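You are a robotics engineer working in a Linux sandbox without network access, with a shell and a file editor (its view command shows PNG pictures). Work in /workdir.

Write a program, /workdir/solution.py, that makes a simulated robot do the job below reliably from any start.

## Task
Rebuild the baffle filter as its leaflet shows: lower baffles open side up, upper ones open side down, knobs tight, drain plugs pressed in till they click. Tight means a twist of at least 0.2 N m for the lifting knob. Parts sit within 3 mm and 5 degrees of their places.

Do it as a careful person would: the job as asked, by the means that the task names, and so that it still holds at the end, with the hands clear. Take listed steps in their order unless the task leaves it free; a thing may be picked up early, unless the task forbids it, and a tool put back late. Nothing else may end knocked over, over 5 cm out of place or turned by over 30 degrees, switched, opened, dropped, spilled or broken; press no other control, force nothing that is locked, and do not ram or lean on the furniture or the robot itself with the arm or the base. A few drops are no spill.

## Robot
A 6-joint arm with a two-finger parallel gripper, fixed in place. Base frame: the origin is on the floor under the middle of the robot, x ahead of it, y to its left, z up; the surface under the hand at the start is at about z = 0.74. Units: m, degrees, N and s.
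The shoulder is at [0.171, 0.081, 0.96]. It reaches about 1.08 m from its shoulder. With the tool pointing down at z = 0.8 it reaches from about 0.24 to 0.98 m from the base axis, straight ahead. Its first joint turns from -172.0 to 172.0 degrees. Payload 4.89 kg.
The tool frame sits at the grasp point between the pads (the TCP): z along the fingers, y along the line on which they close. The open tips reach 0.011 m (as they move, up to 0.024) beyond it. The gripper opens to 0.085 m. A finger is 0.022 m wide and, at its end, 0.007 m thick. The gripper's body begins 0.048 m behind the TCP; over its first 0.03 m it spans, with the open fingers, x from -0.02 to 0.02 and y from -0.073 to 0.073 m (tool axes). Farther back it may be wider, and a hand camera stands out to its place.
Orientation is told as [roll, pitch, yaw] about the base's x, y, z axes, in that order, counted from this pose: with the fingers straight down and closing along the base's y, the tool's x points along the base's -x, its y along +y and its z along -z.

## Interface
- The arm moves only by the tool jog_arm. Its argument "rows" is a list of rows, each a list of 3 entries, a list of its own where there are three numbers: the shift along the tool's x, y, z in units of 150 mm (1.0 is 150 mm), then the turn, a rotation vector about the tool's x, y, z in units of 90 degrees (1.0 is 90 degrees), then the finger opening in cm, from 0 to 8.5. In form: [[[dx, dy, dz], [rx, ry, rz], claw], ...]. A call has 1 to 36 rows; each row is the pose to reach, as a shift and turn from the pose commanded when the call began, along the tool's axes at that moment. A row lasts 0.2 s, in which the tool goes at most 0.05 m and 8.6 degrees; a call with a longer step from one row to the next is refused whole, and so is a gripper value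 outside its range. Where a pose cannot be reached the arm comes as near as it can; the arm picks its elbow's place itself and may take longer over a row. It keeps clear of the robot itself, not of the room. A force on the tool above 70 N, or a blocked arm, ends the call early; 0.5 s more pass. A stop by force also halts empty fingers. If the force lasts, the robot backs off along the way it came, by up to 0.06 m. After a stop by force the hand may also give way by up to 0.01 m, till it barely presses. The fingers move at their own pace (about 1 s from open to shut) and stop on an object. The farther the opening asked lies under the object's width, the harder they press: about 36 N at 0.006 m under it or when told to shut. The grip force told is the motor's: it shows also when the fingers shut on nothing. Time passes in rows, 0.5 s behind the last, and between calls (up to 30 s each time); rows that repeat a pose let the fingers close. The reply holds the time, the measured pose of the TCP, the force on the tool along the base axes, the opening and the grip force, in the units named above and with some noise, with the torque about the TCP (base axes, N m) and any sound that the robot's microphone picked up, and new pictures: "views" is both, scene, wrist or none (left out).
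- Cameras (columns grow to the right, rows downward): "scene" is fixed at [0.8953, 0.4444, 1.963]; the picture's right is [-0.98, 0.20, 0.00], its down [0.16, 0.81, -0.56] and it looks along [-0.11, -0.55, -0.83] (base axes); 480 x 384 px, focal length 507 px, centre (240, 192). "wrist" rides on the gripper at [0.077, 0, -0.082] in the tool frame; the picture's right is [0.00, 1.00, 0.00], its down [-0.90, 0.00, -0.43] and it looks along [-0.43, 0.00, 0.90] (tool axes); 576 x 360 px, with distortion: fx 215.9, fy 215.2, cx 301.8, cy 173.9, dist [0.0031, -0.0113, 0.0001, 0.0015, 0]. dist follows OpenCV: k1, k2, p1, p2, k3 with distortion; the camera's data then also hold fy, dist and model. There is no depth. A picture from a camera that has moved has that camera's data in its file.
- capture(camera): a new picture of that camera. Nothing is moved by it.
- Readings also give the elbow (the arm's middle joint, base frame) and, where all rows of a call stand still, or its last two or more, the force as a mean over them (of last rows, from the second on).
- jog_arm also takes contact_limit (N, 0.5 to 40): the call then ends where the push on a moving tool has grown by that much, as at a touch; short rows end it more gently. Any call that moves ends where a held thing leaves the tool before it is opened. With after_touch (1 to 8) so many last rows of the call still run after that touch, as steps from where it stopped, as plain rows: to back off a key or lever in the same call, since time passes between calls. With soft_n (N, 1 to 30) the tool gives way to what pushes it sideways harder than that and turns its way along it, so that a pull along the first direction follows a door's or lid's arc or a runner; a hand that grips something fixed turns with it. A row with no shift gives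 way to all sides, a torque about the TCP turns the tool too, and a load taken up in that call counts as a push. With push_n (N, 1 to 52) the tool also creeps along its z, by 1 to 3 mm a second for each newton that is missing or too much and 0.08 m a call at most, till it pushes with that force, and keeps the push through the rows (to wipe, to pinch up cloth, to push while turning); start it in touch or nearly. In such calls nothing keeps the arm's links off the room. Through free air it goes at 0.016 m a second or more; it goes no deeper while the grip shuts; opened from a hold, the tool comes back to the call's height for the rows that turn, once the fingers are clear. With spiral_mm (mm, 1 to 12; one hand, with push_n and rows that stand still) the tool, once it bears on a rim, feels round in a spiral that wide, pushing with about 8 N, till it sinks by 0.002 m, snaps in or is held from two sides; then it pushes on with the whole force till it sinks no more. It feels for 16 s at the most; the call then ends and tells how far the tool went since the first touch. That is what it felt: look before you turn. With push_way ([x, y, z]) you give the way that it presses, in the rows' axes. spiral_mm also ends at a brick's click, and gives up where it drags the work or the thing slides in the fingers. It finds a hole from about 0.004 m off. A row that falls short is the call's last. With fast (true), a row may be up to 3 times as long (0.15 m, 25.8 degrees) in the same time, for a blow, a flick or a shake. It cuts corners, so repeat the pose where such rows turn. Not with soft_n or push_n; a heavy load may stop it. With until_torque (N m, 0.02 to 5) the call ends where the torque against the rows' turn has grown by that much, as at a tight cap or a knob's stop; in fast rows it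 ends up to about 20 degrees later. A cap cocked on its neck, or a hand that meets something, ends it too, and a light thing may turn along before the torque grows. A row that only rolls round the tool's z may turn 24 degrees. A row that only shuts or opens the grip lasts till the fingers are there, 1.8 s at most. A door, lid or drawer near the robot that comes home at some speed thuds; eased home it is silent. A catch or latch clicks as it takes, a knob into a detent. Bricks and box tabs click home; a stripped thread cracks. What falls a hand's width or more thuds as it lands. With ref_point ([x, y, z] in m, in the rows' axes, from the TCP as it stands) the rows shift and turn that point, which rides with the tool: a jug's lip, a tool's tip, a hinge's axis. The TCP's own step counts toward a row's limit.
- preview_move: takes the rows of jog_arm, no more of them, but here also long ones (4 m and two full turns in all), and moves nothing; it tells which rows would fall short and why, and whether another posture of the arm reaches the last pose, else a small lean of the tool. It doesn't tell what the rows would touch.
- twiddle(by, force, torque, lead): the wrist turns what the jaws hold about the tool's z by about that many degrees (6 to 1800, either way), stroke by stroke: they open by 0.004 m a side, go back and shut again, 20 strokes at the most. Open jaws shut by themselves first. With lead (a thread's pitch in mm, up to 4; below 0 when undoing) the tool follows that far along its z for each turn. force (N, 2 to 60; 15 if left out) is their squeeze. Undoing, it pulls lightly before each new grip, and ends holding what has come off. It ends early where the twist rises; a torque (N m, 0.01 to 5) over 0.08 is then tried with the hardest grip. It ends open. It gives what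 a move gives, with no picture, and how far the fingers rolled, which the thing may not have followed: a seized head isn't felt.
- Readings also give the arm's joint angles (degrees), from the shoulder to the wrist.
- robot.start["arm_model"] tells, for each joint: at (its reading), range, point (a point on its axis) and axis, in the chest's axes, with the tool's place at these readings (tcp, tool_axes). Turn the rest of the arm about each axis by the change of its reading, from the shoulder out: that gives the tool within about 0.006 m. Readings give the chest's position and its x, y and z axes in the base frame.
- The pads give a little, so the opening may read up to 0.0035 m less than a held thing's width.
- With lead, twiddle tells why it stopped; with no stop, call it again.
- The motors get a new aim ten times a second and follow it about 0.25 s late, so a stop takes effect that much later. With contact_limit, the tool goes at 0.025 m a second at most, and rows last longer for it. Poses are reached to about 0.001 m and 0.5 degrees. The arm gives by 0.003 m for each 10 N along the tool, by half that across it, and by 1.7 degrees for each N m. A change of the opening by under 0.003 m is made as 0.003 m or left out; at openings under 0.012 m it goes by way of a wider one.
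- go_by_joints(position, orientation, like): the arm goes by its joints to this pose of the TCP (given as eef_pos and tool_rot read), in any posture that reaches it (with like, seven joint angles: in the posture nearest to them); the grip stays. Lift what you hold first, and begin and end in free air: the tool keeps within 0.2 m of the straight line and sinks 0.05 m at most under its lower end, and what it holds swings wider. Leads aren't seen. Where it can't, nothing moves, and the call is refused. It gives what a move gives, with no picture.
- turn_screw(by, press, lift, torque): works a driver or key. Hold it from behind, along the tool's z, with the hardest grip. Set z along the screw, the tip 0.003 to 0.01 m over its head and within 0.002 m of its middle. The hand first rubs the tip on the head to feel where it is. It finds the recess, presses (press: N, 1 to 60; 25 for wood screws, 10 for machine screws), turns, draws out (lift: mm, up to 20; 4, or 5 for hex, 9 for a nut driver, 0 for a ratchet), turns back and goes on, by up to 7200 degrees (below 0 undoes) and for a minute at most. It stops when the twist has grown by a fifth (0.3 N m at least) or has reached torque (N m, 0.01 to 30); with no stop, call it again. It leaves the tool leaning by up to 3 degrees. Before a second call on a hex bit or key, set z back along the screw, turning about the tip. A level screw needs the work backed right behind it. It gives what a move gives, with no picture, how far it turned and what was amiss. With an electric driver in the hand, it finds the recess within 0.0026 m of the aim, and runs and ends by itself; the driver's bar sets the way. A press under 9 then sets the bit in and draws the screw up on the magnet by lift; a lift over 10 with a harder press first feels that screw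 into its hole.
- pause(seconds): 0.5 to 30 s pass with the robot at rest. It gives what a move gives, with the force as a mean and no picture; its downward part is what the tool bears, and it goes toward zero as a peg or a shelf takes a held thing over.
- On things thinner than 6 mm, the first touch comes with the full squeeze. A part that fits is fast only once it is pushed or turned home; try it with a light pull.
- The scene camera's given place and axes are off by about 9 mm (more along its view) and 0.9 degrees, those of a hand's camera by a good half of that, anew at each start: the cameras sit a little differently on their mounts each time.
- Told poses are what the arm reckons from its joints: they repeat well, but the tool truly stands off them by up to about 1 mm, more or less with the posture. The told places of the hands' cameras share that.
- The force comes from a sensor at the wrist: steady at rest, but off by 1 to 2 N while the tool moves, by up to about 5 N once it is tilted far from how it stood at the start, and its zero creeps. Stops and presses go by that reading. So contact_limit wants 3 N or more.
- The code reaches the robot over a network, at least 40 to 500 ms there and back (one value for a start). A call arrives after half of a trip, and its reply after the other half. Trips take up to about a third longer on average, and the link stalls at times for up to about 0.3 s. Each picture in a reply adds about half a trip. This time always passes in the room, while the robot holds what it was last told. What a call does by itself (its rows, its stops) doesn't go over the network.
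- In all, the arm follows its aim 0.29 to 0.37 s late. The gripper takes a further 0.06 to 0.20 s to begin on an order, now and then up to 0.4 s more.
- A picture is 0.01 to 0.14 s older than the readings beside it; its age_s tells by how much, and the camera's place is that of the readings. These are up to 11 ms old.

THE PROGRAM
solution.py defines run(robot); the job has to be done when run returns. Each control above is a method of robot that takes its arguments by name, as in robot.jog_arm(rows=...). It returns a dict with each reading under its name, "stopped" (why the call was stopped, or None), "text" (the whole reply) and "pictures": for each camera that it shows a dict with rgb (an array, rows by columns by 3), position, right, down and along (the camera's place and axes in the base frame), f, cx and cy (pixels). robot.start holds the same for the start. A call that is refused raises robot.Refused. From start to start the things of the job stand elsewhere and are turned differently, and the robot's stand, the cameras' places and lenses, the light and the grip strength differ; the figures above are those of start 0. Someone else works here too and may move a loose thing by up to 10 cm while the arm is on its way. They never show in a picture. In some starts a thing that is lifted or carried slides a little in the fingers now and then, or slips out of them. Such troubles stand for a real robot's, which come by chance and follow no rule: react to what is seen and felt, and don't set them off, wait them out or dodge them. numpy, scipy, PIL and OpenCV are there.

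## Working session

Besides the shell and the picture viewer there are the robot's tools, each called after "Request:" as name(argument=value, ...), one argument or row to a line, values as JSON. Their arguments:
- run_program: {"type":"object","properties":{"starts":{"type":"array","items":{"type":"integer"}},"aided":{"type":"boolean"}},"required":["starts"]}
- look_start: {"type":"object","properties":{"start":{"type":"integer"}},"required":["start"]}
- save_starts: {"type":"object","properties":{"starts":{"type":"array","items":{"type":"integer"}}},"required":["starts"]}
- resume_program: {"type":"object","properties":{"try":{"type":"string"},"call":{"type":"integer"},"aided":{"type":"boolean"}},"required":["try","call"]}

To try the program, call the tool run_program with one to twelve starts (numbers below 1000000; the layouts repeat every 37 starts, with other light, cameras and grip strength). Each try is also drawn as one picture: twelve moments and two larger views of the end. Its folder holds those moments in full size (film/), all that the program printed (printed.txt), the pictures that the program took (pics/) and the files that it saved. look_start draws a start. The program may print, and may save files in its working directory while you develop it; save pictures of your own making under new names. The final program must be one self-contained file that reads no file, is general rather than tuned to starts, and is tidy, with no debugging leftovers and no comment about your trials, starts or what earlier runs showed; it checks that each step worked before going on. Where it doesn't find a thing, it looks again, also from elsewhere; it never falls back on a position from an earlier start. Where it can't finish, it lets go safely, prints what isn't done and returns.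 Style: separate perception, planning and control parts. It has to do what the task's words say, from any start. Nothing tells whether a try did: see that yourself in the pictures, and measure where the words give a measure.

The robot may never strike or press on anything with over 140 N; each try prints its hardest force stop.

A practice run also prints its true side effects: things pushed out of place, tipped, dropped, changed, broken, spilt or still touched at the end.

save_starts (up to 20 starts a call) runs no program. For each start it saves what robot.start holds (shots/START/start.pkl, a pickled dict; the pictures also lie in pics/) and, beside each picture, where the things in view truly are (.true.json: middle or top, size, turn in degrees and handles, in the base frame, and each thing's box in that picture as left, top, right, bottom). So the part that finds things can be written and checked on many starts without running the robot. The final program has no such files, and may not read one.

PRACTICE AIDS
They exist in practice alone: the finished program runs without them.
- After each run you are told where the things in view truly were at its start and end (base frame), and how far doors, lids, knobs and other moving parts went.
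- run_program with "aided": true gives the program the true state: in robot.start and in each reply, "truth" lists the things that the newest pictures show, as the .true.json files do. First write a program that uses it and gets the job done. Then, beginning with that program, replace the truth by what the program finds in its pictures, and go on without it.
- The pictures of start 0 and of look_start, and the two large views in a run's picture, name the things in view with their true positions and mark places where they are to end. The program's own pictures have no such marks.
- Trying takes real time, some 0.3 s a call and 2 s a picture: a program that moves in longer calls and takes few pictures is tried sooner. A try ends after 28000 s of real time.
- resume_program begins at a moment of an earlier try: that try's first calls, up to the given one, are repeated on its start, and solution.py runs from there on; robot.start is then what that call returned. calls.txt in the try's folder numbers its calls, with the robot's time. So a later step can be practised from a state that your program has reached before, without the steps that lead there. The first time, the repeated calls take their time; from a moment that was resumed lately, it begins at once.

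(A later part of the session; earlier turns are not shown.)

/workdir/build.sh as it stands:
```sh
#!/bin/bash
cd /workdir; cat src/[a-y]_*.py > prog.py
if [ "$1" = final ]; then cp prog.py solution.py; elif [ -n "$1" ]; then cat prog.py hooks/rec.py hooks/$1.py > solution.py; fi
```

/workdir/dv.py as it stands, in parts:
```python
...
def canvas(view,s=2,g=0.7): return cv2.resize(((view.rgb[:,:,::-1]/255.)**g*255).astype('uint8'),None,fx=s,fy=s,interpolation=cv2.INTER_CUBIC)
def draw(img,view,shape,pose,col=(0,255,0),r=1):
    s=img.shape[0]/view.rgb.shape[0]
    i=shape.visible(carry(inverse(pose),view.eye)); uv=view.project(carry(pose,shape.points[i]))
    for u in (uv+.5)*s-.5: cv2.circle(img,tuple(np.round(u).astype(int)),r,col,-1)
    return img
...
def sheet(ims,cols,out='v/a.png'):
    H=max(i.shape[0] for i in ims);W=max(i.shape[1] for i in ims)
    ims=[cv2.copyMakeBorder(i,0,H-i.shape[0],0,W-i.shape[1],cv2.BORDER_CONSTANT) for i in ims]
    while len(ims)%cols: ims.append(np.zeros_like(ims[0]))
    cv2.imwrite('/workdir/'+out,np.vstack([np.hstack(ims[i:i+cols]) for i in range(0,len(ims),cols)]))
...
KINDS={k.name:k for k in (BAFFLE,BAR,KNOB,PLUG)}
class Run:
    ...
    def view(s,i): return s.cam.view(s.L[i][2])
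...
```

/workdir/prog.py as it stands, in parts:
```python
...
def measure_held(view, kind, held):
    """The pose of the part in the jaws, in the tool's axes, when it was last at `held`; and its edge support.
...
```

```bash
cd /workdir; cat src/g_space.py src/h_moves.py
```

```text
# =====================================================================================
# Planning
# =====================================================================================

Posture = namedtuple("Posture", "reachable roll zero_roll joints")


class Kinematics:
    """The arm's posture for a tool pose: three parallel joints, a wrist set off to the side, a roll joint."""

    SIDE_OFFSET, WRIST_LINK, HAND_LENGTH = 0.134, 0.100, 0.242
    SPAN = (0.25, 0.808)
    ROLL_LIMIT = 170

    def __init__(self, start):
        self.shoulder = np.add(start["chest position"], start["arm_model"]["point"][0])

    def posture(self, tools, slack=0):
        """Whether the poses can be reached, their last joint's angle and zero, and the wrist joints' places.

        With slack 1 the margins of reach are given up, as is fine for poses that are only passed through.
        """
        along, tool_x = tools[..., :3, 2], tools[..., :3, 0]
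        wrist = tools[..., :3, 3] - self.HAND_LENGTH * along - self.shoulder
        radius = np.hypot(wrist[..., 0], wrist[..., 1])
        base = np.arctan2(wrist[..., 1], wrist[..., 0]) - np.arcsin(self.SIDE_OFFSET / np.maximum(radius, 0.15))
        side = np.stack([-np.sin(base), np.cos(base), np.zeros_like(base)], -1)
        zero_roll = unit(np.cross(side, along))
        link = wrist + self.WRIST_LINK * zero_roll
        forearm = link - self.SIDE_OFFSET * side
        span = np.linalg.norm(forearm, axis=-1)
        roll = np.degrees(np.arctan2(dot(np.cross(zero_roll, tool_x), along), dot(zero_roll, tool_x)))
        reachable = ((span > self.SPAN[0]) & (span < self.SPAN[1] + 6 * MM * slack) & (radius > 0.3 - 0.05 * slack)
                     & (np.abs(roll) < self.ROLL_LIMIT + 4 * slack) & (np.abs(dot(side, along)) < 0.9))
        return Posture(reachable, roll, zero_roll, np.stack([wrist, link, forearm], -2) + self.shoulder)

    def blend(self, start, goal, fractions):
        """Poses on the straight way between two, turned so that the last joint never passes its stop."""
        fractions = np.asarray(fractions)[:, None]
        tools = start + fractions[..., None] * (goal - start)
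        along = tools[:, :3, 2] = unit(tools[:, :3, 2])
        first, last = self.posture(np.stack([start, goal])).roll
        roll, zero = np.radians(first + fractions * (last - first)), self.posture(tools).zero_roll
        tools[:, :3, 0] = zero * np.cos(roll) + np.cross(along, zero) * np.sin(roll)
        tools[:, :3, 1] = np.cross(along, tools[:, :3, 0])
        return tools

    def radius(self, positions):
        return np.linalg.norm((positions - self.shoulder)[..., :2], axis=-1)


def surface_points(solids, spacing):
    """Points along the edges and the face diagonals of convex solids (mm in, metres out)."""
    points = []
    for corners in map(np.asarray, solids):
        for i, j in {tuple(sorted(pair)) for face in ConvexHull(corners).simplices for pair in zip(face, np.roll(face, 1))}:
            count = int(np.linalg.norm(corners[i] - corners[j]) / spacing) + 2
            points.append(np.linspace(corners[i], corners[j], count))
    points = np.vstack(points)
    return points[np.unique(np.round(points / (spacing / 2)), axis=0, return_index=True)[1]] * MM


@lru_cache(maxsize=None)
def hand_points(opening_mm):
    """Points on the fingertips and on the rest of the hand, in the tool's axes."""
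    fingers = finger_solids(opening_mm * MM)
    tips = surface_points(fingers[:4], 4)
    tips = np.vstack([tips[tips[:, 2] > tip_depth(opening_mm * MM) - 30 * MM], np.vstack(fingers[:2]) * MM])
    return tips, surface_points(fingers[4:] + PALM + KNUCKLES + HAND_CAMERA + HAND_BLOCK, 24)


JOINT_BALL = 0.068 * unit(np.array([p for p in product((-1, 0, 1), (-1, 0, 1), (-1, 0)) if any(p)], float))


class Terrain:
    """The height of everything that the arm can run into, on a millimetre grid over the bench."""

    CORNER, CELLS = np.array([-0.50, -0.70]), (950, 1450)

    def __init__(self, bench, things):
        self.bench, self.into_bench = bench, inverse(bench)
        layer = np.full(self.CELLS, -MAT_THICKNESS, np.float32)
        solids = [carry(self.into_bench @ thing.pose, corners)
                  for thing in (Thing(MAT, bench), *things) for corners in thing.shape.corners]
        for corners in sorted(solids, key=lambda corners: corners[:, 2].max()):
            outline = np.round((corners[:, 1::-1] - self.CORNER[::-1]) / MM).astype(np.int32)
            cv2.fillConvexPoly(layer, cv2.convexHull(outline), float(corners[:, 2].max()))
        self.heights = np.maximum(layer, self.room())

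    @classmethod
    @lru_cache(maxsize=None)
    def room(cls):
        """Table, leaflet and walls."""
        x, y = (cls.CORNER[k] + np.arange(cls.CELLS[k]) * MM for k in (0, 1))
        x, y = x[:, None], y[None]
        leaflet = np.clip((x - LEAFLET_FOOT) * LEAFLET_SLOPE, 0, 0.275) * (np.abs(y) < LEAFLET_SIDE)
        return np.where((x > BACK_WALL) | (y < RIGHT_WALL), 3.0, leaflet - MAT_THICKNESS).astype(np.float32)

    @cached_property
    def tight(self):
        return cv2.dilate(self.heights, np.ones((3, 3), np.uint8))

    @cached_property
    def wide(self):
        return cv2.dilate(self.heights, np.ones((19, 19), np.uint8))

    @cached_property
    def room_around(self):
        """Each cell's distance from the nearest thing, step or table edge."""
        level = self.heights[::3, ::3]
        steps = cv2.morphologyEx(level, cv2.MORPH_GRADIENT, np.ones((3, 3), np.uint8)) > MM
        free = (level < MM) & ~steps
        free[:int((TABLE_FRONT - self.CORNER[0]) / MM / 3)] = False
        free[:, int((TABLE_LEFT - self.CORNER[1]) / MM / 3):] = False
        room = cv2.distanceTransform(free.astype(np.uint8), cv2.DIST_L2, 3) * 3 * MM
        return room.repeat(3, 0).repeat(3, 1)

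    def read(self, grid, points):
        """A grid's values under points given in the bench's axes."""
        i, j = (np.clip(((points[..., k] - self.CORNER[k]) / MM + 0.5).astype(int), 0, self.CELLS[k] - 1) for k in (0, 1))
        return grid[i, j]

    def under(self, grid, points):
        return self.read(grid, carry(self.into_bench, points))

    def height_under(self, points):
        return self.under(self.heights, points) + self.bench[2, 3]

    def gap(self, grid, poses, points, floor=-1.0):
        """For each pose, the least height of its points over a grid."""
        poses = self.into_bench @ poses
        placed = points @ poses[:, :3, :3].transpose(0, 2, 1) + poses[:, None, :3, 3]
        return (placed[..., 2] - np.maximum(self.read(grid, placed), floor)).min(1)


class Space:
    """Where the arm can be, and how it gets there. With a margin under 1 the hand may brush things."""

    TRAVEL_GAP = 14 * MM
    UNSEEN = 20 * MM    # on its way the hand stays over anything this high that may have been put down

    def __init__(self, kinematics, terrain, margin=1):
        self.kinematics, self.terrain = kinematics, terrain
        self.tip_gap, self.bulk_gap = 1.2 * MM * margin, 4 * MM * margin

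    def joint_gap(self, posture):
        balls = make_pose(posture.joints.reshape(-1, 3))
        return self.terrain.gap(self.terrain.wide, balls, JOINT_BALL).reshape(-1, 3).min(1)

    def fits(self, tools, openings):
        """Which tool poses can be reached without touching anything, at each of the given openings."""
        terrain = self.terrain
        posture = self.kinematics.posture(tools)
        good = posture.reachable & (self.joint_gap(posture) > self.bulk_gap)
        for opening in openings:
            tip_points, bulk_points = hand_points(round(opening / MM))
            good[good] = terrain.gap(terrain.tight, tools[good], tip_points) > self.tip_gap
            good[good] = terrain.gap(terrain.wide, tools[good], bulk_points) > self.bulk_gap
        return good

    def shortfall(self, tools, width):
        """How far each pose has to be raised for the fingertips to clear, shut on a part and opened from it."""
        gaps = [self.terrain.gap(self.terrain.tight, tools, hand_points(round(opening / MM))[0])
                for opening in (width, release_opening(width))]
        return np.maximum(self.tip_gap + 0.01 * MM - np.min(gaps, axis=0), 0)

    def lift_needed(self, tools, opening, load=()):
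        """How far each pose has to be raised to be safe for travel."""
        points = np.vstack([*hand_points(round(opening / MM)), *load])
        gaps = self.terrain.gap(self.terrain.wide, tools, points, floor=self.UNSEEN)
        return np.maximum(self.TRAVEL_GAP - np.minimum(gaps, self.joint_gap(self.kinematics.posture(tools))), 0)

    def arch(self, start, goal, opening, load):
        """The straight way between two poses, bent up over what lies between; None if that fails.

        The way may begin too near to a wall or to the end of the arm's reach, as long as it leaves at once.
        """
        fractions = np.linspace(0, 1, 49)
        tools = self.kinematics.blend(start, goal, fractions)
        lift, leaving = self.lift_needed(tools, opening, load), fractions < 0.08
        lift[leaving & (lift > 0.2)] = 0
        if lift.max() > 0.2:
            return None
        corners = np.r_[np.c_[fractions, lift], [(0, -1), (1, -1)]]
        top = np.sort([i for i in ConvexHull(corners).vertices if i < len(lift)])
        tools[:, 2, 3] += np.interp(fractions, fractions[top], lift[top])
        return tools if self.kinematics.posture(tools[~leaving], slack=1).reachable.all() else None

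    def route(self, start, goal, opening, load=()):
        """Legs of poses that lead clear of everything from start to goal; near a wall by way of the middle."""
        arches = [self.arch(start, goal, opening, load)]
        if arches[0] is None:
            middle = carry(self.terrain.bench, (-0.1, 0, 0.16))
            stops = [start, *(self.upright_at(middle, pose) for pose in (start, goal)), goal]
            arches = [self.arch(a, b, opening, load) for a, b in zip(stops, stops[1:])]
            if any(arch is None for arch in arches):
                return None
        legs, here = [], start
        for arch in arches:
            legs += [np.stack([here, arch[0]]), arch]
            here = arch[-1]
        return legs + [np.stack([here, goal])]

    def upright_at(self, position, like):
        """The pose at a position with the fingers down and the last joint as in another pose."""
        upright = make_pose(position) @ FINGERS_DOWN
        return upright @ spin("z", self.kinematics.posture(like).roll - self.kinematics.posture(upright).roll)

    def viewpoint(self, points, lens, start, yaws=range(0, 360, 15), tried=()):
        """A free tool pose from which the hand's camera sees the points whole, steeply and from near by.

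        `lens` is a view taken with the tool at the origin; `tried` are camera places to keep away from.
        """
        middle = points.mean(0)
        axes = np.array([spin("z", yaw) @ FINGERS_DOWN @ spin("y", pitch) for yaw in yaws for pitch in range(0, 49, 12)])
        rays = unit(np.array([(0, row, 1) for row in (-0.4, -0.25, -0.1)])) @ lens.camera[:3, :3].T
        aims = (lens.eye + np.multiply.outer((0.17, 0.21, 0.25, 0.3, 0.35, 0.41), rays)).reshape(-1, 3)
        tools = (shift(*middle) @ axes[:, None] @ make_pose(-aims)).reshape(-1, 4, 4)
        local = (points - tools[:, None, :3, 3]) @ tools[:, :3, :3]
        missed = 1 - lens.sample(lens.clear, lens.project(local)).mean(1)
        sights = (tools @ lens.camera)[:, :3, 3] - middle
        turn = self.kinematics.posture(tools).roll - self.kinematics.posture(start).roll
        costs = (40 * missed + np.linalg.norm(sights, axis=1) / 0.06 + (angle_between(sights, UP) / 20) ** 2
                 + np.abs(turn) / 120 + distance(tools, start) / 0.5)
        for eye in tried:
            costs += 10 * (angle_between(sights, eye - middle) < 22)
        for chunk in np.array_split(tools[np.argsort(costs)], 20):
            chunk = chunk[self.fits(chunk, [FULLY_OPEN])]
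            chunk = chunk[self.lift_needed(chunk, FULLY_OPEN) == 0]
            if len(chunk):
                return chunk[0]
        return None


# A place in the frame for one part. `poses` are the part's equivalent poses there, in the frame's axes.
# It is lined up `hover` above them, comes to rest `rest` above them, and may be let go `drop` higher still.
# A part that is stopped more than `play` above its rest has missed the seat.
# In a picture of the filled seat, the part's edges show better by `lead` than those that it should hide.
Seat = namedtuple("Seat", "name kind poses hover play rest drop lead")


def seat_at(name, kind, place, orientation, turns, hover, play, rest=0, drop=0, lead=0.15):
    poses = shift(*np.multiply(place, MM)) @ spin("z", np.array(turns, float)) @ orientation
    return Seat(name, kind, poses, hover * MM, play * MM, rest * MM, drop * MM, lead)


ANY_TURN = range(0, 360, 15)
SEATS = (
    [seat_at(f"lower baffle {k + 1}", BAFFLE, (46 * k - 115, 0, 13), np.eye(4), (90, 270), 48, 6, drop=12)
     for k in range(6)]
    + [seat_at(f"upper baffle {k + 1}", BAFFLE, (46 * k - 92, 0, 21), spin("x", 180), (90, 270), 40, 3.5, lead=0.5)
       for k in range(5)]
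    + [seat_at(f"keeper bar {k + 1}", BAR, (0, 86.3 * side, 33.4), np.eye(4), [90 - 90 * side], 28, 5, lead=0.25)
       for k, side in enumerate((1, -1))]
    + [seat_at(f"knob {k + 1}", KNOB, (0, 94 * side, 56.8), np.eye(4), ANY_TURN, 18, 2.5, rest=5.6)
       for k, side in enumerate((1, -1))]
    + [seat_at(f"drain plug {k + 1}", PLUG, (147.4 * side, 0, 28.1), np.eye(4), ANY_TURN, 24, 0.3, rest=7)
       for k, side in enumerate((1, -1))])

LEAN_AT_SEAT = {BAFFLE: 13, BAR: 13, KNOB: 4, PLUG: 36}
BITE = {BAFFLE: 3.5 * MM, BAR: 4 * MM, KNOB: 5.5 * MM, PLUG: 3.5 * MM}    # from a grip's middle to the fingertips
EMPTY = 0.7 * MM    # jaws that shut further than this hold nothing
PLUG_TOP = 6.1 * MM
THREAD_PITCH = 1 * MM
TIGHT = 0.3    # N m; the leaflet asks for at least 0.2
LOOK_BACK = 65 * MM    # how far behind a grasp the hand stops for a last look

# A way to close the jaws on a part: a pose with y across the grip, its width, and the tool's allowed rolls.
Grip = namedtuple("Grip", "pose width rolls cost")

# A tool pose with the opening to come in with, and the part's pose in the tool's axes once the jaws are shut.
Grasp = namedtuple("Grasp", "tool opening width held cost")

# Taking a part to a tool pose, at its seat or (seat is None) at a free spot.
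Move = namedtuple("Move", "part grasp tool seat cost")


def grip_pose(middle, across, inward=-UP):
    inward = unit(inward - across * dot(inward, across))
    return make_pose(middle, np.c_[np.cross(across, inward), across, inward])


def grips_on(part):
    """Across the head or end to end for a round part; across a long one, or on one wall of a trough."""
    size, (_, y, z) = part.shape.size, part.pose[:3, :3].T
    if part.kind.round:
        if abs(z[2]) > 0.9:
            return [Grip(grip_pose(part.position, unit(np.cross(z, way[:3, 0]))), size[0], [0], 0)
                    for way in spin("z", range(0, 180, 15))]
        ends = Grip(grip_pose(carry(part.pose, (0, 0, -4.5 * MM)), z), size[2], [0, 12, -12], 4)
        return [Grip(grip_pose(part.position, unit(np.cross(z, UP))), size[0], [0, 15, -15, 30, -30], 0), ends]
    if abs(z[2]) < 0.5:
        return []
    up, grips = z * np.sign(z[2]), []
    for along in np.array([0, 10, -10, 25, -25, 45, -45]) * MM:
        middle = carry(part.pose, (along, 0, 0)) + up * (size[2] / 2 - BITE[part.kind])
        grips.append(Grip(grip_pose(middle, y, -up), size[1], [0, 10, -10], 0))
        if part.kind is BAFFLE and z[2] > 0:
            grips += [Grip(grip_pose(middle + y * side, y, -up), 1.3 * MM, range(-48, 49, 8), 4)
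                      for side in (14.35 * MM, -14.35 * MM)]
    return grips


def grasps_on(part):
    """Every grasp worth trying, as stacks, whatever is in the way."""
    pitches = [0, 12, -12, 24, -24, 36, -33] + ([48, 57, 60] if part.kind.round else [])
    stacks = []
    for grip in grips_on(part):
        asides = (0, 5.5, -5.5) if part.kind.round else [0]
        choices = product((0, 180), grip.rolls, pitches, asides, (0, 1.5, 3), (16, 10, 7))
        flip, roll, pitch, aside, shallow, room = np.array(list(choices)).T
        corner = -np.sign(pitch) * np.minimum(np.abs(pitch) / 9, 5.5)
        pad = np.clip(corner + aside, -5.5, 5.5) * MM
        hand = spin("y", pitch) @ shift(-pad, 0, BITE[part.kind] - tip_depth(grip.width))
        deeper = 0 if part.kind.round else grip.width / 2 * np.sin(np.radians(np.abs(roll)))
        start = grip.pose @ shift(z=deeper - shallow * MM) @ spin("z", flip)
        tool, held = start @ spin("x", roll) @ hand, inverse(start @ hand) @ part.pose
        cost = (grip.cost + np.abs(roll) / 10 + np.abs(pitch) / 30 + np.abs(aside) / 5 + shallow / 1.5 + (16 - room) / 5
                + angle_between(tool[:, :3, 2], -UP) / 30)
        if not part.kind.round:
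            under_camera = part.shape.size[0] / 2 + held[:, 0, 3] - 0.075
            cost += np.abs(held[:, 0, 3]) / 0.05 + np.abs(under_camera) / 0.03
        opening = np.maximum(grip.width + room * MM, 12.5 * MM)
        stacks.append(Grasp(tool, opening, np.full(len(tool), grip.width), held, cost))
    return Grasp(*map(np.concatenate, zip(*stacks))) if stacks else None


def release_opening(width):
    return max(width + 7 * MM, 12.5 * MM)


def tool_for(goal, held, kind, tool):
    """The tool pose nearest to `tool` that brings a held part to one of the goal's equivalent poses."""
    now = tool @ held
    if kind.round:
        return make_pose(goal[0, :3, 3], aligning(now[:3, 2], goal[0, :3, 2]) @ now[:3, :3]) @ inverse(held)
    return goal[turn_between(goal, now).argmin()] @ inverse(held)


class Planner:
    """Chooses how a part gets to its seat: straight there, or first to a free spot where it lies better."""

    def __init__(self, kinematics, stock, start, failures=(), margin=1):
        self.kinematics, self.stock, self.start, self.failures = kinematics, stock, start, failures
        self.crowded = Space(kinematics, stock.terrain(), margin)
        self.without = lru_cache(lambda part: Space(kinematics, stock.terrain(without=part), margin))

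    def turning(self, tools, start):
        return np.abs(self.kinematics.posture(tools).roll - self.kinematics.posture(start).roll) / 240

    def free_grasps(self, part, free, crowded, wanted):
        """The wanted grasps that the hand can come to and shut in, the cheapest first."""
        every = grasps_on(part)
        if every is None:
            return
        costs = every.cost + self.turning(every.tool, self.start) + distance(every.tool, self.start) / 0.6
        for failure in self.failures:
            costs += 3 * ((distance(every.tool, failure) < 6 * MM) & (turn_between(every.tool, failure) < 10))
        order = np.argsort(costs)
        order = order[(wanted(every.held) & self.kinematics.posture(every.tool).reachable)[order]]
        for chunk in np.array_split(order, len(order) // 60 + 1):
            good = np.zeros(len(chunk), bool)
            for opening, width in set(zip(every.opening[chunk], every.width[chunk])):
                alike = (every.opening[chunk] == opening) & (every.width[chunk] == width)
                tools = every.tool[chunk[alike]]
                checks = [free.fits(tools, [width]), crowded.fits(tools, [opening])]
                checks += [crowded.fits(tools @ shift(z=-back), [opening]) for back in (LOOK_BACK, LOOK_BACK / 2)]
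                good[alike] = np.all(checks, axis=0) & self.kinematics.posture(raised(tools, 0.04), slack=1).reachable
            for i in chunk[good]:
                yield Grasp(every.tool[i], every.opening[i], every.width[i], every.held[i], costs[i])

    def cheapest(self, part, grasps, space, seat, placings):
        """The best pairing of a grasp with one of its placings, which are (tool poses, costs)."""
        best, holds = None, Counter()
        for grasp in grasps:
            if best is not None and grasp.cost + 0.5 > best.cost or len(holds) > 120:
                break
            hold = tuple(np.round(grasp.held[:3, 2:] * (10, 500)).flat)
            holds[hold] += 1
            if holds[hold] > (1 if best is None else 4):
                continue
            tools, costs = placings(grasp)
            costs = costs + grasp.cost + self.turning(tools, grasp.tool) + angle_between(tools[:, :3, 2], -UP) / 30
            good = self.kinematics.posture(raised(tools, 0.05)).reachable
            good &= self.kinematics.posture(tools @ shift(z=-LOOK_BACK), slack=1).reachable
            good[good] = space.fits(tools[good], [grasp.width, release_opening(grasp.width)])
            if good.any() and (best is None or costs[good].min() < best.cost):
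                best = Move(part, grasp, tools[good][costs[good].argmin()], seat, costs[good].min())
        return best

    def to_seat(self, part, seat, free, crowded):
        goals = raised(self.stock.frame.pose @ seat.poses, seat.rest)
        upward = goals[0, 2, :3]

        def wanted(held):
            return angle_between(held[:, :3, :3] @ upward, -UP) <= LEAN_AT_SEAT[part.kind]

        def placings(grasp):
            tools = goals @ inverse(grasp.held)
            drops = np.minimum(free.shortfall(tools, grasp.width), seat.drop)
            return raised(tools, drops), drops / 0.01

        return self.cheapest(part, self.free_grasps(part, free, crowded, wanted), free, seat, placings)

    def resting_poses(self, part, way, terrain):
        """Poses, lying that way, on up to three level spots with room for the part and the hand."""
        grid = np.mgrid[TABLE_FRONT:BACK_WALL:0.02, RIGHT_WALL:TABLE_LEFT:0.02, 0:1].reshape(3, -1).T
        grid[:, 2] = terrain.read(terrain.heights, grid)
        turns, length = spin("z", range(0, 360, 30)), 0 if part.kind.round else part.shape.size[0]
        spine = np.multiply.outer(np.linspace(-length / 2, length / 2, 7), turns[:, :3, 0])
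        room = terrain.read(terrain.room_around, grid[:, None, None] + spine).min(1) - (0.04 if part.kind.round else 0.028)
        spots = carry(terrain.bench, grid)
        costs = (np.linalg.norm(spots - part.position, axis=1) / 0.25 - np.minimum(room.max(1), 0.05) / 0.015
                 + (np.abs(self.kinematics.radius(spots) - 0.62) / 0.13) ** 2 - 2 * grid[:, 2] / MAT_THICKNESS)
        chosen = []
        for i in np.argsort(costs):
            if len(chosen) < 3 and room[i].max() > 0 and all(np.linalg.norm(grid[i] - grid[j]) > 0.12 for j in chosen):
                chosen.append(i)
        height = -(part.shape.points @ way[2, :3]).min()
        return [terrain.bench @ shift(*grid[i] + UP * height) @ turn @ way for i in chosen for turn in turns[room[i] > 0]]

    def to_spot(self, part, goals, free, grasps=None, drop=0):
        """A move that lets the part go at most `drop` over one of these poses; a round part may be spun about its axis."""
        if not goals:
            return None
        goals, upward = np.array(goals), goals[0][2, :3]
        rolls_over = part.kind.round and abs(upward[2]) < 0.5

        def spins(held):
            """The turn about its axis that leaves a lying part with the tool above it."""
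            if not rolls_over:
                return np.broadcast_to(np.eye(4), held.shape)
            back = -held[..., 2, :3]
            return spin("z", np.degrees(np.arctan2(upward[1], upward[0]) - np.arctan2(back[..., 1], back[..., 0])))

        def wanted(held):
            return angle_between((held @ inverse(spins(held)))[:, :3, :3] @ upward, -UP) <= 46

        def placings(grasp):
            tools = goals @ spins(grasp.held) @ inverse(grasp.held)
            drops = np.minimum(free.shortfall(tools, grasp.width), drop) if drop else np.zeros(len(tools))
            return raised(tools, drops), np.arange(len(goals)) / len(goals) + drops / 0.003

        return self.cheapest(part, grasps or self.free_grasps(part, free, self.crowded, wanted), free, None, placings)

    def staged(self, part, seat):
        """A move to a free spot that brings the part nearer to a pose from which it can be seated."""
        free = self.without(part)
        if not part.kind.round:
            return self.to_spot(part, self.resting_poses(part, make_pose(axes=seat.poses[0, :3, :3]), free.terrain), free)
        lying = self.resting_poses(part, spin("y", 90), free.terrain)
        if part.kind is KNOB:
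            upright = self.resting_poses(part, np.eye(4), free.terrain)
            move = self.to_spot(part, upright, free)
            if move is not None:
                return move
            handy = [pose for pose in lying[:12] if self.to_spot(replace(part, pose=pose), upright, free)]
        else:
            onward = [(self.to_seat(replace(part, pose=pose), seat, free, free), pose) for pose in lying[:24]]
            onward = sorted((each for each in onward if each[0] is not None), key=lambda each: each[0].cost)
            handy = [pose for _, pose in onward]
        return self.to_spot(part, handy, free) or self.to_spot(part, lying, free)

    def put_away(self, part, grasp):
        """A move that sets a part that is in the jaws down on a free spot, the way up that it nearest has."""
        now = replace(part, pose=grasp.tool @ grasp.held)
        ways = [np.eye(4), spin("x", 180)] + ([spin("y", 90)] if part.kind.round else [])
        as_it_is = spin("z", -heading(now.pose)) @ make_pose(axes=now.pose[:3, :3])
        for way in (min(ways, key=lambda way: abs(way[2, 2] - now.pose[2, 2])), as_it_is):
            move = self.to_spot(now, self.resting_poses(now, way, self.crowded.terrain), self.crowded, [grasp], 15 * MM)
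            if move is not None:
                return move
        return None

    def plan(self, parts, seat):
        """The next move toward filling a seat with one of these parts, or None."""
        parts = sorted(parts, key=lambda part: self.kinematics.radius(part.position))
        moves = []
        for part in parts:
            move = self.to_seat(part, seat, self.without(part), self.crowded)
            if move is not None:
                moves.append(move)
                if move.cost < 3:
                    break
        for part in parts:
            moves = moves or [move for move in [self.staged(part, seat)] if move is not None]
        return min(moves, key=lambda move: move.cost, default=None)


def next_move(kinematics, stock, start, failures, parts, seat):
    """The planner's move, with smaller margins only where none is found otherwise."""
    moves = (Planner(kinematics, stock, start, failures, margin).plan(parts, seat) for margin in (1, 0, -1.5))
    return next((move for move in moves if move is not None), None)
```

```bash
cd /workdir; cat src/m_control.py; cat hooks/rec.py hooks/dbg.py; cat t5.py; ls runs
```

```text
# =====================================================================================
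# Control
# =====================================================================================

class Interrupted(Exception):
    """A move ended before its goal."""


def paced(poses, stride, turn, eased=False):
    """One pose a row along a chain of poses, at a mean stride and turn for each row."""
    efforts = np.maximum(distance(poses[:-1], poses[1:]) / stride, turn_between(poses[:-1], poses[1:]) / turn)
    marks = np.r_[0, np.cumsum(efforts + 1e-9)]
    if marks[-1] < 0.004:
        return []
    count = int(np.ceil(marks[-1]))
    shares = np.arange(1, count + 1) / count
    if eased:
        shares = shares * shares * (3 - 2 * shares)
    rows = []
    for place in np.interp(shares * marks[-1], marks, np.arange(len(poses))):
        i = min(int(place), len(poses) - 2)
        rows.append(nudged(poses[i], step_between(poses[i], poses[i + 1]) * (place - i)))
    return rows


class Arm:
    """Sends poses to the robot and keeps track of the pose last commanded."""

    def __init__(self, robot):
        self.robot, self.reading = robot, robot.start
        self.aim, self.opening = self.tool, min(robot.start["gripper_width"], FULLY_OPEN)

    @property
    def tool(self):
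        return tool_pose(self.reading)

    @property
    def width(self):
        return self.reading["gripper_width"]

    @property
    def roll(self):
        return self.reading["joint angles"][-1]

    def jog(self, rows, **options):
        """One call; rows are (shift, rotation vector, opening) from the commanded pose, in the tool's axes."""
        table = [[[float(x) / 0.15 for x in move], [float(x) / 90 for x in turn], float(opening) * 100]
                 for move, turn, opening in rows]
        self.reading = self.robot.jog_arm(rows=table, **options)
        move, turn, self.opening = rows[-1]
        self.aim = self.aim @ make_pose(move, Rotation.from_rotvec(turn, degrees=True).as_matrix())
        if not self.reading["stopped"] and "out of reach" in self.reading["text"]:
            self.reading = {**self.reading, "stopped": "the arm fell short"}
        if self.reading["stopped"]:
            self.aim = self.tool
        return self.reading

    def follow(self, steps, picture=False, **options):
        """Go through (pose, opening) steps, a row each. Tells why it stopped early, or None."""
        steps = list(steps) + [steps[-1]] * (2 if picture else 0)
        while steps:
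            rows, into_tool = [], inverse(self.aim)
            while steps and len(rows) < 36 and (not rows or turn_between(self.aim, steps[0][0]) < 150):
                pose, opening = steps.pop(0)
                local = into_tool @ pose
                rows.append((local[:3, 3], Rotation.from_matrix(local[:3, :3]).as_rotvec(degrees=True), opening))
            views = {"views": "wrist"} if picture and not steps else {}
            if self.jog(rows, **options, **views)["stopped"]:
                return self.reading["stopped"]
        return None

    def travel(self, legs, opening=None, picture=False):
        """Go along legs through free air; the fingers change to the opening on the way."""
        opening = self.opening if opening is None else opening
        poses = [pose for leg in legs for pose in paced(leg, 0.05, 14, eased=True)] or [legs[-1][-1]]
        stop = self.follow([(pose, opening) for pose in poses], picture, fast=True)
        if stop:
            raise Interrupted(stop)
        self.true_up()

    def true_up(self):
        """In free air, draw the reckoned aim toward the measured pose; all the way if it is turned noticeably."""
        turn = 1 if turn_between(self.aim, self.tool) > 0.7 else 0.3
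        self.aim = nudged(self.aim, step_between(self.aim, self.tool) * (0.8, 0.8, 0.8, turn, turn, turn))

    def line(self, poses, stride, opening=None):
        """Steps along straight lines from the commanded pose through the given ones."""
        opening = self.opening if opening is None else opening
        legs = [paced(np.stack(pair), stride, 6) for pair in zip([self.aim, *poses], poses)]
        return [(pose, opening) for leg in legs for pose in leg] or [(poses[-1], opening)]

    def feel(self, poses, force):
        """Creep through the poses till something pushes back; tells whether it did."""
        return self.follow(self.line(poses, 5 * MM), contact_limit=force) is not None

    def lift(self, height):
        self.follow(self.line([raised(self.aim, height)], 0.02))

    def grip(self, opening):
        self.follow([(self.aim, opening)])
        return self.width

    def hold_still(self):
        """Stand still for a picture."""
        if self.follow([(self.aim, self.opening)], picture=True):
            self.follow([(self.aim, self.opening)], picture=True)

    def wind(self, to_roll, opening, advance=0.0, **options):
        """Roll the tool about its z till the last joint reads this angle. Tells why it stopped early, or None."""
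        angle = to_roll - self.roll
        shares = np.linspace(0, 1, int(abs(angle) / 23.5) + 2)
        rows = [((0, 0, advance * angle / 360 * share), (0, 0, angle * share), opening) for share in shares]
        return self.jog(rows if opening != self.opening else rows[1:], **options)["stopped"]

    def twist(self, degrees):
        """Turn the tool a little about its z; gives the torque that resists the turn."""
        self.jog([((0, 0, 0), (0, 0, degrees), self.opening)])
        return -self.tool[:3, 2] @ self.reading["torque"]

    def press(self, force, **options):
        """Press straight down with this force and ease off again. Gives the reply to the press."""
        still, down = [((0, 0, 0), (0, 0, 0), self.opening)], [float(x) for x in -self.tool[2, :3]]
        pressed = self.jog(still * 14, push_n=force, push_way=down, **options)
        if not pressed["stopped"]:
            self.jog(still * 6, push_n=1, push_way=down)
        self.aim = self.tool
        return pressed


# ---- development recorder ----
import pickle as _pk, time as _tm
class _Rec:
    def __init__(s,robot): s._r=robot; s.start=robot.start; s.Refused=robot.Refused; s.n=0; s.f=open('log.pkl','wb'); _pk.dump(('start',{},robot.start),s.f)
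    def __getattr__(s,name):
        fn=getattr(s._r,name)
        def call(**kw):
            r=fn(**kw); s.n+=1; _pk.dump((name,kw,r),s.f); s.f.flush(); return r
        return call

# ---- development tracing ----
_run=run; _T=open('trace.txt','w'); _R=[None]
def _say(*a): print(f"{_R[0].n}/{_A[0].reading['time_s']:.0f}" if _A[0] else '',*a,file=_T,flush=True)
_A=[None]
def _wrap(owner,name,fmt):
    g=globals(); fn=getattr(owner,name) if owner else g[name]
    def w(*a,**k):
        try: r=fn(*a,**k)
        except Exception as e: _say(name,'RAISED',type(e).__name__,str(e)[:150]); raise
        try:
            t=fmt(r,*a,**k)
            if t is not None: _say(name,t)
        except Exception as e: _say(name,'fmt',repr(e))
        return r
    if owner: setattr(owner,name,w)
    else: g[name]=w
def _mm(v): return np.round(np.asarray(v)*1000,1).tolist()
def _v(v): return ','.join(f'{x:.1f}'.replace('-0.0','0').replace('0.0','0') if abs(x)<.05 else f'{x:.1f}' for x in v)
def _d(a,b,axes=np.eye(3)):
    s=step_between(a,b); return f"d {_v(s[:3]@axes*1000)} r {_v(np.degrees(s[3:]@axes))}"
def _p(p): return f"{p.kind.name[:6]}{np.round(p.position*1000).astype(int).tolist()}/{angle_between(p.pose[:3,2],UP):.0f}"
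_ai=Arm.__init__
def _init(s,r): _ai(s,r); _A[0]=s
Arm.__init__=_init
_wrap(Scout,'survey',lambda r,s:' '.join(map(_p,s.stock.loose))+f" frame {_mm(s.stock.frame.position)} {heading(s.stock.frame.pose):.2f} in bench {_mm(carry(inverse(s.stock.bench),s.stock.frame.position))}")
_wrap(Scout,'search',lambda r,s,seat,near:' '.join(map(_p,s.stock.loose)))
_wrap(Fitter,'approach',lambda m,s,mv,seat:f"{seat.name} {_p(m.part)} {'STAGE ' if m.seat is None else ''}lean {angle_between(m.grasp.tool[:3,2],-UP):.0f}>{angle_between(m.tool[:3,2],-UP):.0f} w{m.grasp.width*1000:.0f}+{(m.grasp.opening-m.grasp.width)*1000:.0f} cost {m.cost:.1f}")
_wrap(Fitter,'pick',lambda r,s,m:f"w {s.arm.width*1000:.1f} {_d(m.grasp.held,s.held.pose)}")
_wrap(None,'measure_held',lambda r,v,k,h:f"{_d(h,r[0])} s{r[1]:.2f}")
_ms=mean_support; _S=[]
def mean_support(*a,**k): r=_ms(*a,**k); _S.append(r); return r
_tf=Stock.track_frame
def _track(s,*a):
    b=s.frame.pose; r=_tf(s,*a); _say('frame',r,_d(b,s.frame.pose),np.round(_S[-2:],2)); return r
Stock.track_frame=_track
_lk=likeness; _L=[None]
def likeness(v,p,b=()): r=_lk(v,p,b); _L[0]=(r,p); return r
_wrap(Stock,'shows_seated',lambda r,s,v,seat,h=0:f"{r} {_d(raised(s.frame.pose@seat.poses[0],h),_L[0][1].pose,s.frame.pose[:3,:3])} e{_L[0][0].edges:.2f} c{_L[0][0].colour:.2f}")
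_wrap(Arm,'feel',lambda r,s,poses,f:f"{r} left {_v((poses[-1][:3,3]-s.tool[:3,3])*1000)} F {_v(s.reading['force'])}")
_wrap(Arm,'press',lambda r,s,f,**k:f"{f} {(r['stopped'] or '')[17:80]} z {s.tool[2,3]*1000:.1f}")
_tw=Arm.twist; _TQ=[]
def _twist(s,d): r=_tw(s,d); _TQ.append(f"{r:.2f}"+('' if d else '*')); return r
Arm.twist=_twist
def _tq(r,s,l): t=' '.join(_TQ); _TQ.clear(); return f"{r} {t}"
_wrap(Fitter,'tighten',_tq)
_wrap(Stock,'find_stray',lambda r,s,k,v,near:f"near {_mm(near)} "+(_p(s.stray) if s.stray in s.loose else 'none'))
_wrap(Scout,'inspect',lambda r,s,seat,*a:' '.join(_p(p) for p in s.stock.loose if p.kind is seat.kind))
_wrap(Fitter,"lower",lambda r,s,seat,t,f:f"{r} {_v((s.arm.tool-t)[:3,3]*1000)}")
_wrap(Fitter,'press_home',lambda r,s,seat:f"{r}")
_wrap(Arm,'wind',lambda r,s,to,op,*a,**k:(f"{s.roll:.0f}/{to:.0f} {(r or '')[:40]}" if r else None))
_wrap(Arm,'jog',lambda r,s,rows,**k:(f"heard {r['heard']}" if r.get('heard') else (r['stopped'][:120] if r['stopped'] and ('left' in r['stopped'] or not {'contact_limit','until_torque','push_n'}&set(k)) else None)))
for _n in ('place','set_down','free_hand','insert','screw_on'): _wrap(Fitter,_n,lambda r,*a:None)
_fh=Fitter.free_hand; _N=[0]; _LIM=[9]
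def _free(s):
    _N[0]+=1
    if _N[0]>_LIM[0]: raise Stuck('dev limit')
    return _fh(s)
Fitter.free_hand=_free
def run(robot):
    _R[0]=robot=_Rec(robot)
    _run(robot); _say('end')
from dv import *
for name in sys.argv[1:]:
    R=Run(name); print(name); small=[]
    for n,k,h0,h1,s in R.S['held']:
        v=R.view(n); kind=KINDS[k]; t=time.time(); p,sup=measure_held(v,kind,h0); a=step_between(h0,p); b=step_between(h0,h1); t=time.time()-t
        up='up' if (v.hand.pose@h0)[2,2]>0 else 'dn'
        if max(abs(a[[0,2]]).max(),abs(b[[0,2]]).max())<.001 and max(abs(a[4]),abs(b[4]))<.03 and sup>.5: small.append(sup); continue
        print(f" {n} {k[:4]} {up} x{h0[0,3]*1000:.0f} new {a[0]*1000:.1f},{a[2]*1000:.1f},{np.degrees(a[4]):.1f} s{sup:.2f} | old {b[0]*1000:.1f},{b[2]*1000:.1f},{np.degrees(b[4]):.1f} s{s:.2f} {t:.1f}s")
    print('  small',len(small),np.round(min(small),2))
003_start9
004_start5
005_start5
006_start42
006_start5
007_start5
008_start5
009_start0
009_start2
010_start40
010_start41
010_start43
010_start45
010_start48
010_start54
010_start59
010_start65
010_start66
010_start69
011_start5
012_start5
013_start5
014_start76
014_start82
015_start113
016_start39
016_start71
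016_start96
```

```bash
cd /workdir; export OMP_NUM_THREADS=1 OPENBLAS_NUM_THREADS=1; ./build.sh; cat dv.py; time python3 t5.py 016_start96 016_start39; grep -n -v "frame True" runs/016_start96/trace.txt | cut -c1-150 | sed -n 20,60p
```

```text
from prog import *
import pickle,glob,time,json,sys
np.set_printoptions(precision=4,suppress=True,linewidth=200)
def load(f): return pickle.load(open(f,'rb'))
def canvas(view,s=2,g=0.7): return cv2.resize(((view.rgb[:,:,::-1]/255.)**g*255).astype('uint8'),None,fx=s,fy=s,interpolation=cv2.INTER_CUBIC)
def draw(img,view,shape,pose,col=(0,255,0),r=1):
    s=img.shape[0]/view.rgb.shape[0]
    i=shape.visible(carry(inverse(pose),view.eye)); uv=view.project(carry(pose,shape.points[i]))
    for u in (uv+.5)*s-.5: cv2.circle(img,tuple(np.round(u).astype(int)),r,col,-1)
    return img
def outline(img,mask,col=(0,0,255)):
    m=cv2.resize(mask.astype('uint8'),img.shape[1::-1],interpolation=cv2.INTER_NEAREST); cs,_=cv2.findContours(m,cv2.RETR_LIST,cv2.CHAIN_APPROX_NONE); cv2.drawContours(img,cs,-1,col,1); return img
def sheet(ims,cols,out='v/a.png'):
    H=max(i.shape[0] for i in ims);W=max(i.shape[1] for i in ims)
    ims=[cv2.copyMakeBorder(i,0,H-i.shape[0],0,W-i.shape[1],cv2.BORDER_CONSTANT) for i in ims]
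    while len(ims)%cols: ims.append(np.zeros_like(ims[0]))
    cv2.imwrite('/workdir/'+out,np.vstack([np.hstack(ims[i:i+cols]) for i in range(0,len(ims),cols)]))
def tool_of(r): return make_pose(r['eef_pos'],Rotation.from_euler('xyz',r['tool_rot'],degrees=True).as_matrix())@FINGERS_DOWN
def true_bench(s):
    T=json.load(open(f'/workdir/shots/{s%37}/pics/000_scene.true.json'))['things']
    up=[t for t in T if t['name']=='baffle' and t['tilt']==180]
    c=np.mean([t['centre'] for t in up],0); yaw=(up[0]['yaw']+270)%180-90
    f=shift(*c)@spin('z',yaw)@shift(-0.036,0.3,-0.007)
    return f@shift(0.0657),f@spin('z',90),T
def log(d):
    f=open(glob.glob('/workdir/runs/'+d+'*/log.pkl')[0] if not d.endswith('.pkl') else d,'rb'); o=[]
    while True:
        try: o.append(pickle.load(f))
        except EOFError: return o
import os
def dataset(name):
    """calibrated views of a run: cam, bench, frame, views, truth"""
    L=log(name); s=int(name.split('start')[1]); cam=WristCamera(L[0][2]); bench,frame,T=true_bench(s)
    cf=f'/workdir/v/mount_{name}.npy'
    if not os.path.exists(cf):
        V=[cam.view(r) for n,k,r in L[:4]]; F=[find_frame(v,bench) for v in V]; ok=[i for i in range(4) if F[i] is not None]
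        fr=cam.calibrate([V[i] for i in ok],[F[i] for i in ok]); np.save(cf,np.stack([cam.mount,fr]))
    cam.mount,fr=np.load(cf); cam.calibrated=True
    return cam,bench,fr,[cam.view(r) for n,k,r in L if r.get('pictures',{}).get('wrist')],T
SETS=['009_start0','009_start2']+[f'010_start{s}' for s in (40, 41, 43, 45, 48, 54, 59, 65, 66, 69)]
def crop(im,view,p,half=40):
    s=im.shape[0]/360; u=(view.project(np.array(p))+.5)*s
    return cv2.getRectSubPix(im,(int(2*half*s),int(2*half*s)),(float(u[0]),float(u[1])))
NM={BAFFLE:'baffle',BAR:'keeper bar',KNOB:'lifting knob',PLUG:'drain plug'}
def true_stock(s,rng=None):
    bench,frame,T=true_bench(s); st=Stock(bench,frame); g=Terrain(bench,[st.frame])
    for t in T:
        kind=[k for k in NM if NM[k]==t['name']]
        if not kind: continue
        kind=kind[0]; c=np.array(t['centre'])
        if kind.round:
            yaw=t['yaw'] if rng is None else rng.uniform(0,360)
            p=make_pose(c)@spin('z',yaw)@spin('y',t['tilt'])@shift(z=.0045)
        else:
            p=make_pose(c)@spin('z',t['yaw']+(90 if kind is BAFFLE else 0))@spin('x',180*(t['tilt']>90))
            if 3<t['tilt']<90: p=settled(g,kind.shape,p)
        st.loose.append(Thing(kind.shape,p,kind))
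    return st
KINDS={k.name:k for k in (BAFFLE,BAR,KNOB,PLUG)}
class Run:
    def __init__(s,name):
        s.name=name; s.L=log(name); s.S=load(glob.glob(f'/workdir/v/state_{name}*.pkl')[0]); s.cam=WristCamera(s.L[0][2]); s.cam.calibrated=True
        s.cam.mount=next(iter(s.S['views'].values()))['mount']
    def view(s,i): return s.cam.view(s.L[i][2])
    def stock(s,i):
        d=s.S['views'][i]; st=Stock(d['bench'],d['frame']); st.filled=[x for x in SEATS if x.name in d['filled']]
        st.loose=[Thing(KINDS[k].shape,p,KINDS[k]) for k,p in d['loose']]; return st
def dd(a,b,axes=np.eye(3)):
    s=step_between(a,b); return f"d{np.round(s[:3]@axes*1000,1).tolist()} r{np.round(np.degrees(s[3:]@axes),1).tolist()}"
016_start96
 51 baff up x-11 new 0.4,-0.2,-0.0 s0.49 | old 0.4,0.1,0.1 s0.49 0.3s
 59 baff up x-8 new 1.2,1.9,-6.6 s0.48 | old -0.2,-0.1,-0.4 s0.43 0.3s
  small 20 0.5
016_start39
 48 baff up x-8 new 0.3,5.6,0.9 s0.58 | old 0.1,-0.4,-0.0 s0.50 0.2s
 54 baff up x-7 new -0.8,0.6,-5.9 s0.57 | old -0.8,0.7,-6.0 s0.55 0.2s
 95 baff dn x-9 new 0.3,2.7,1.9 s0.80 | old 0.2,0.5,0.7 s0.79 0.1s
 111 baff dn x-10 new 0.1,2.5,1.9 s0.81 | old 0.1,0.5,1.1 s0.79 0.1s
 207 knob up x-6 new -0.0,0.0,-2.1 s0.45 | old -0.0,0.0,-2.1 s0.44 0.1s
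 214 knob up x0 new 0.2,0.1,0.0 s0.47 | old 0.2,0.1,0.0 s0.47 0.1s
  small 17 0.52
24:32/88 approach lower baffle 3 baffle[785, -146, 757]/0 lean 0>0 w30+16 cost 0.5
25:33/92 feel False left 0.1,-0.1,-0.7 F 0.5,-0.4,0.7
26:34/94 pick w 29.9 d 0,0,0.7 r 0,0,0
27:35/97 measure_held d 0.5,0.8,-0.3 r 0,-0.5,0 s0.56
29:36/100 feel True left -0.4,-0.6,-2.6 F 0,-0.1,0.6
30:37/101 lower True 0.5,0.5,0.1
32:39/105 shows_seated True d -0.1,-0.6,1.8 r 0.3,-1.4,0.1 e0.74 c1.00
33:40/108 approach lower baffle 4 baffle[952, -185, 757]/0 lean 0>0 w30+16 cost 0.6
34:41/113 feel False left 0,0.2,0.1 F -0.7,0.4,0.2
35:42/114 pick w 29.9 d -0.2,0,-0.1 r 0,0,0
36:43/118 measure_held d 0.5,-0.6,0 r 0.4,-0.4,0.1 s0.56
38:44/121 feel True left 0,0.2,-2.8 F -0.3,-0.2,0.2
39:45/122 lower True 0.2,-0.4,0.6
41:47/125 shows_seated True d 0.2,-0.7,1.5 r 0.3,-2.0,0 e0.74 c1.00
42:48/128 approach lower baffle 5 baffle[988, -241, 757]/0 lean 10>0 w30+16 cost 2.9
43:49/136 feel False left 0.3,0.4,0.3 F -0.3,0.4,0.1
44:50/137 pick w 30.8 d -0.5,0,-0.3 r 0,0,0
45:51/140 measure_held d 0.4,0.3,0.1 r -0.1,0.1,-0.1 s0.49
47:52/143 feel True left -0.4,0.5,-3.3 F 0.6,-0.1,0.3
48:53/144 lower True 0.4,-0.4,2.1
50:55/148 shows_seated True d -0.7,-0.5,2.0 r 0.6,-0.7,0 e0.73 c1.00
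51:56/151 approach lower baffle 6 baffle[976, -347, 757]/0 lean 16>12 w30+16 cost 6.2
52:57/156 feel False left -0.1,0.3,-0.5 F -0.2,-0.1,0.7
53:58/157 pick w 30.8 d 0,0,0.5 r 0,0,0
54:59/160 measure_held d -0.2,1.0,-0.1 r 0.2,-0.4,-0.7 s0.43
56:60/163 feel False left 0.2,0.1,-0.3 F -0.3,-0.7,-0.7
57:60/163 lower True -0.2,-0.1,11.5
59:62/166 shows_seated True d -0.2,0.9,1.6 r 0.4,0.2,0.1 e0.67 c0.99
60:63/170 approach upper baffle 1 baffle[339, -559, 757]/180 lean 0>0 w30+16 cost 0.6
61:64/175 feel False left 0,-0.6,-0.1 F 0.4,0.2,1.4
62:65/176 pick w 29.9 d -0.4,0,0.1 r 0,0,0
63:66/179 measure_held d 0.5,0.2,-0.1 r 0.1,-0.2,0 s0.87
65:67/182 feel True left -0.5,0.1,-2.7 F -0.8,-0.2,1.3
66:68/183 lower True -0.6,0.3,1.1
68:70/187 shows_seated True d -0.1,0.7,0.4 r -0.3,-0.1,0.1 e0.95 c1.00
69:71/190 approach upper baffle 2 baffle[381, -601, 757]/180 lean 0>0 w30+16 cost 0.6
70:72/195 feel False left -0.3,-0.1,-0.3 F 0.1,-0.2,0.8
71:73/197 pick w 29.9 d -0.3,0,0.3 r 0,0,0
72:74/199 measure_held d 0.3,0.1,-0.2 r 0,-0.1,0.2 s0.86
74:75/202 feel True left 0.5,0.4,-2.7 F -0.5,-0.2,1.5
75:76/203 lower True -0.6,-0.2,1.1
real	0m7.207s
user	0m6.582s
sys	0m0.712s
```

```bash
cd /workdir; export OMP_NUM_THREADS=1 OPENBLAS_NUM_THREADS=1; cat > t.py <<'E'
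from dv import *
ims=[]
for name,call in (('016_start96',59),('016_start39',95)):
    R=Run(name)
    for n,k,h0,h1,s in R.S['held']:
        if n!=call: continue
        v=R.view(n); kind=KINDS[k]; p,sup=measure_held(v,kind,h0)
        for pose,col in ((h1,(0,255,0)),(p,(0,0,255))):
            im=draw(canvas(v,3),v,kind.shape,v.hand.pose@pose,col)
            ims.append(im[:, 550:1250])
sheet(ims,4)
E
python3 t.py
```

```text
(no output)
```

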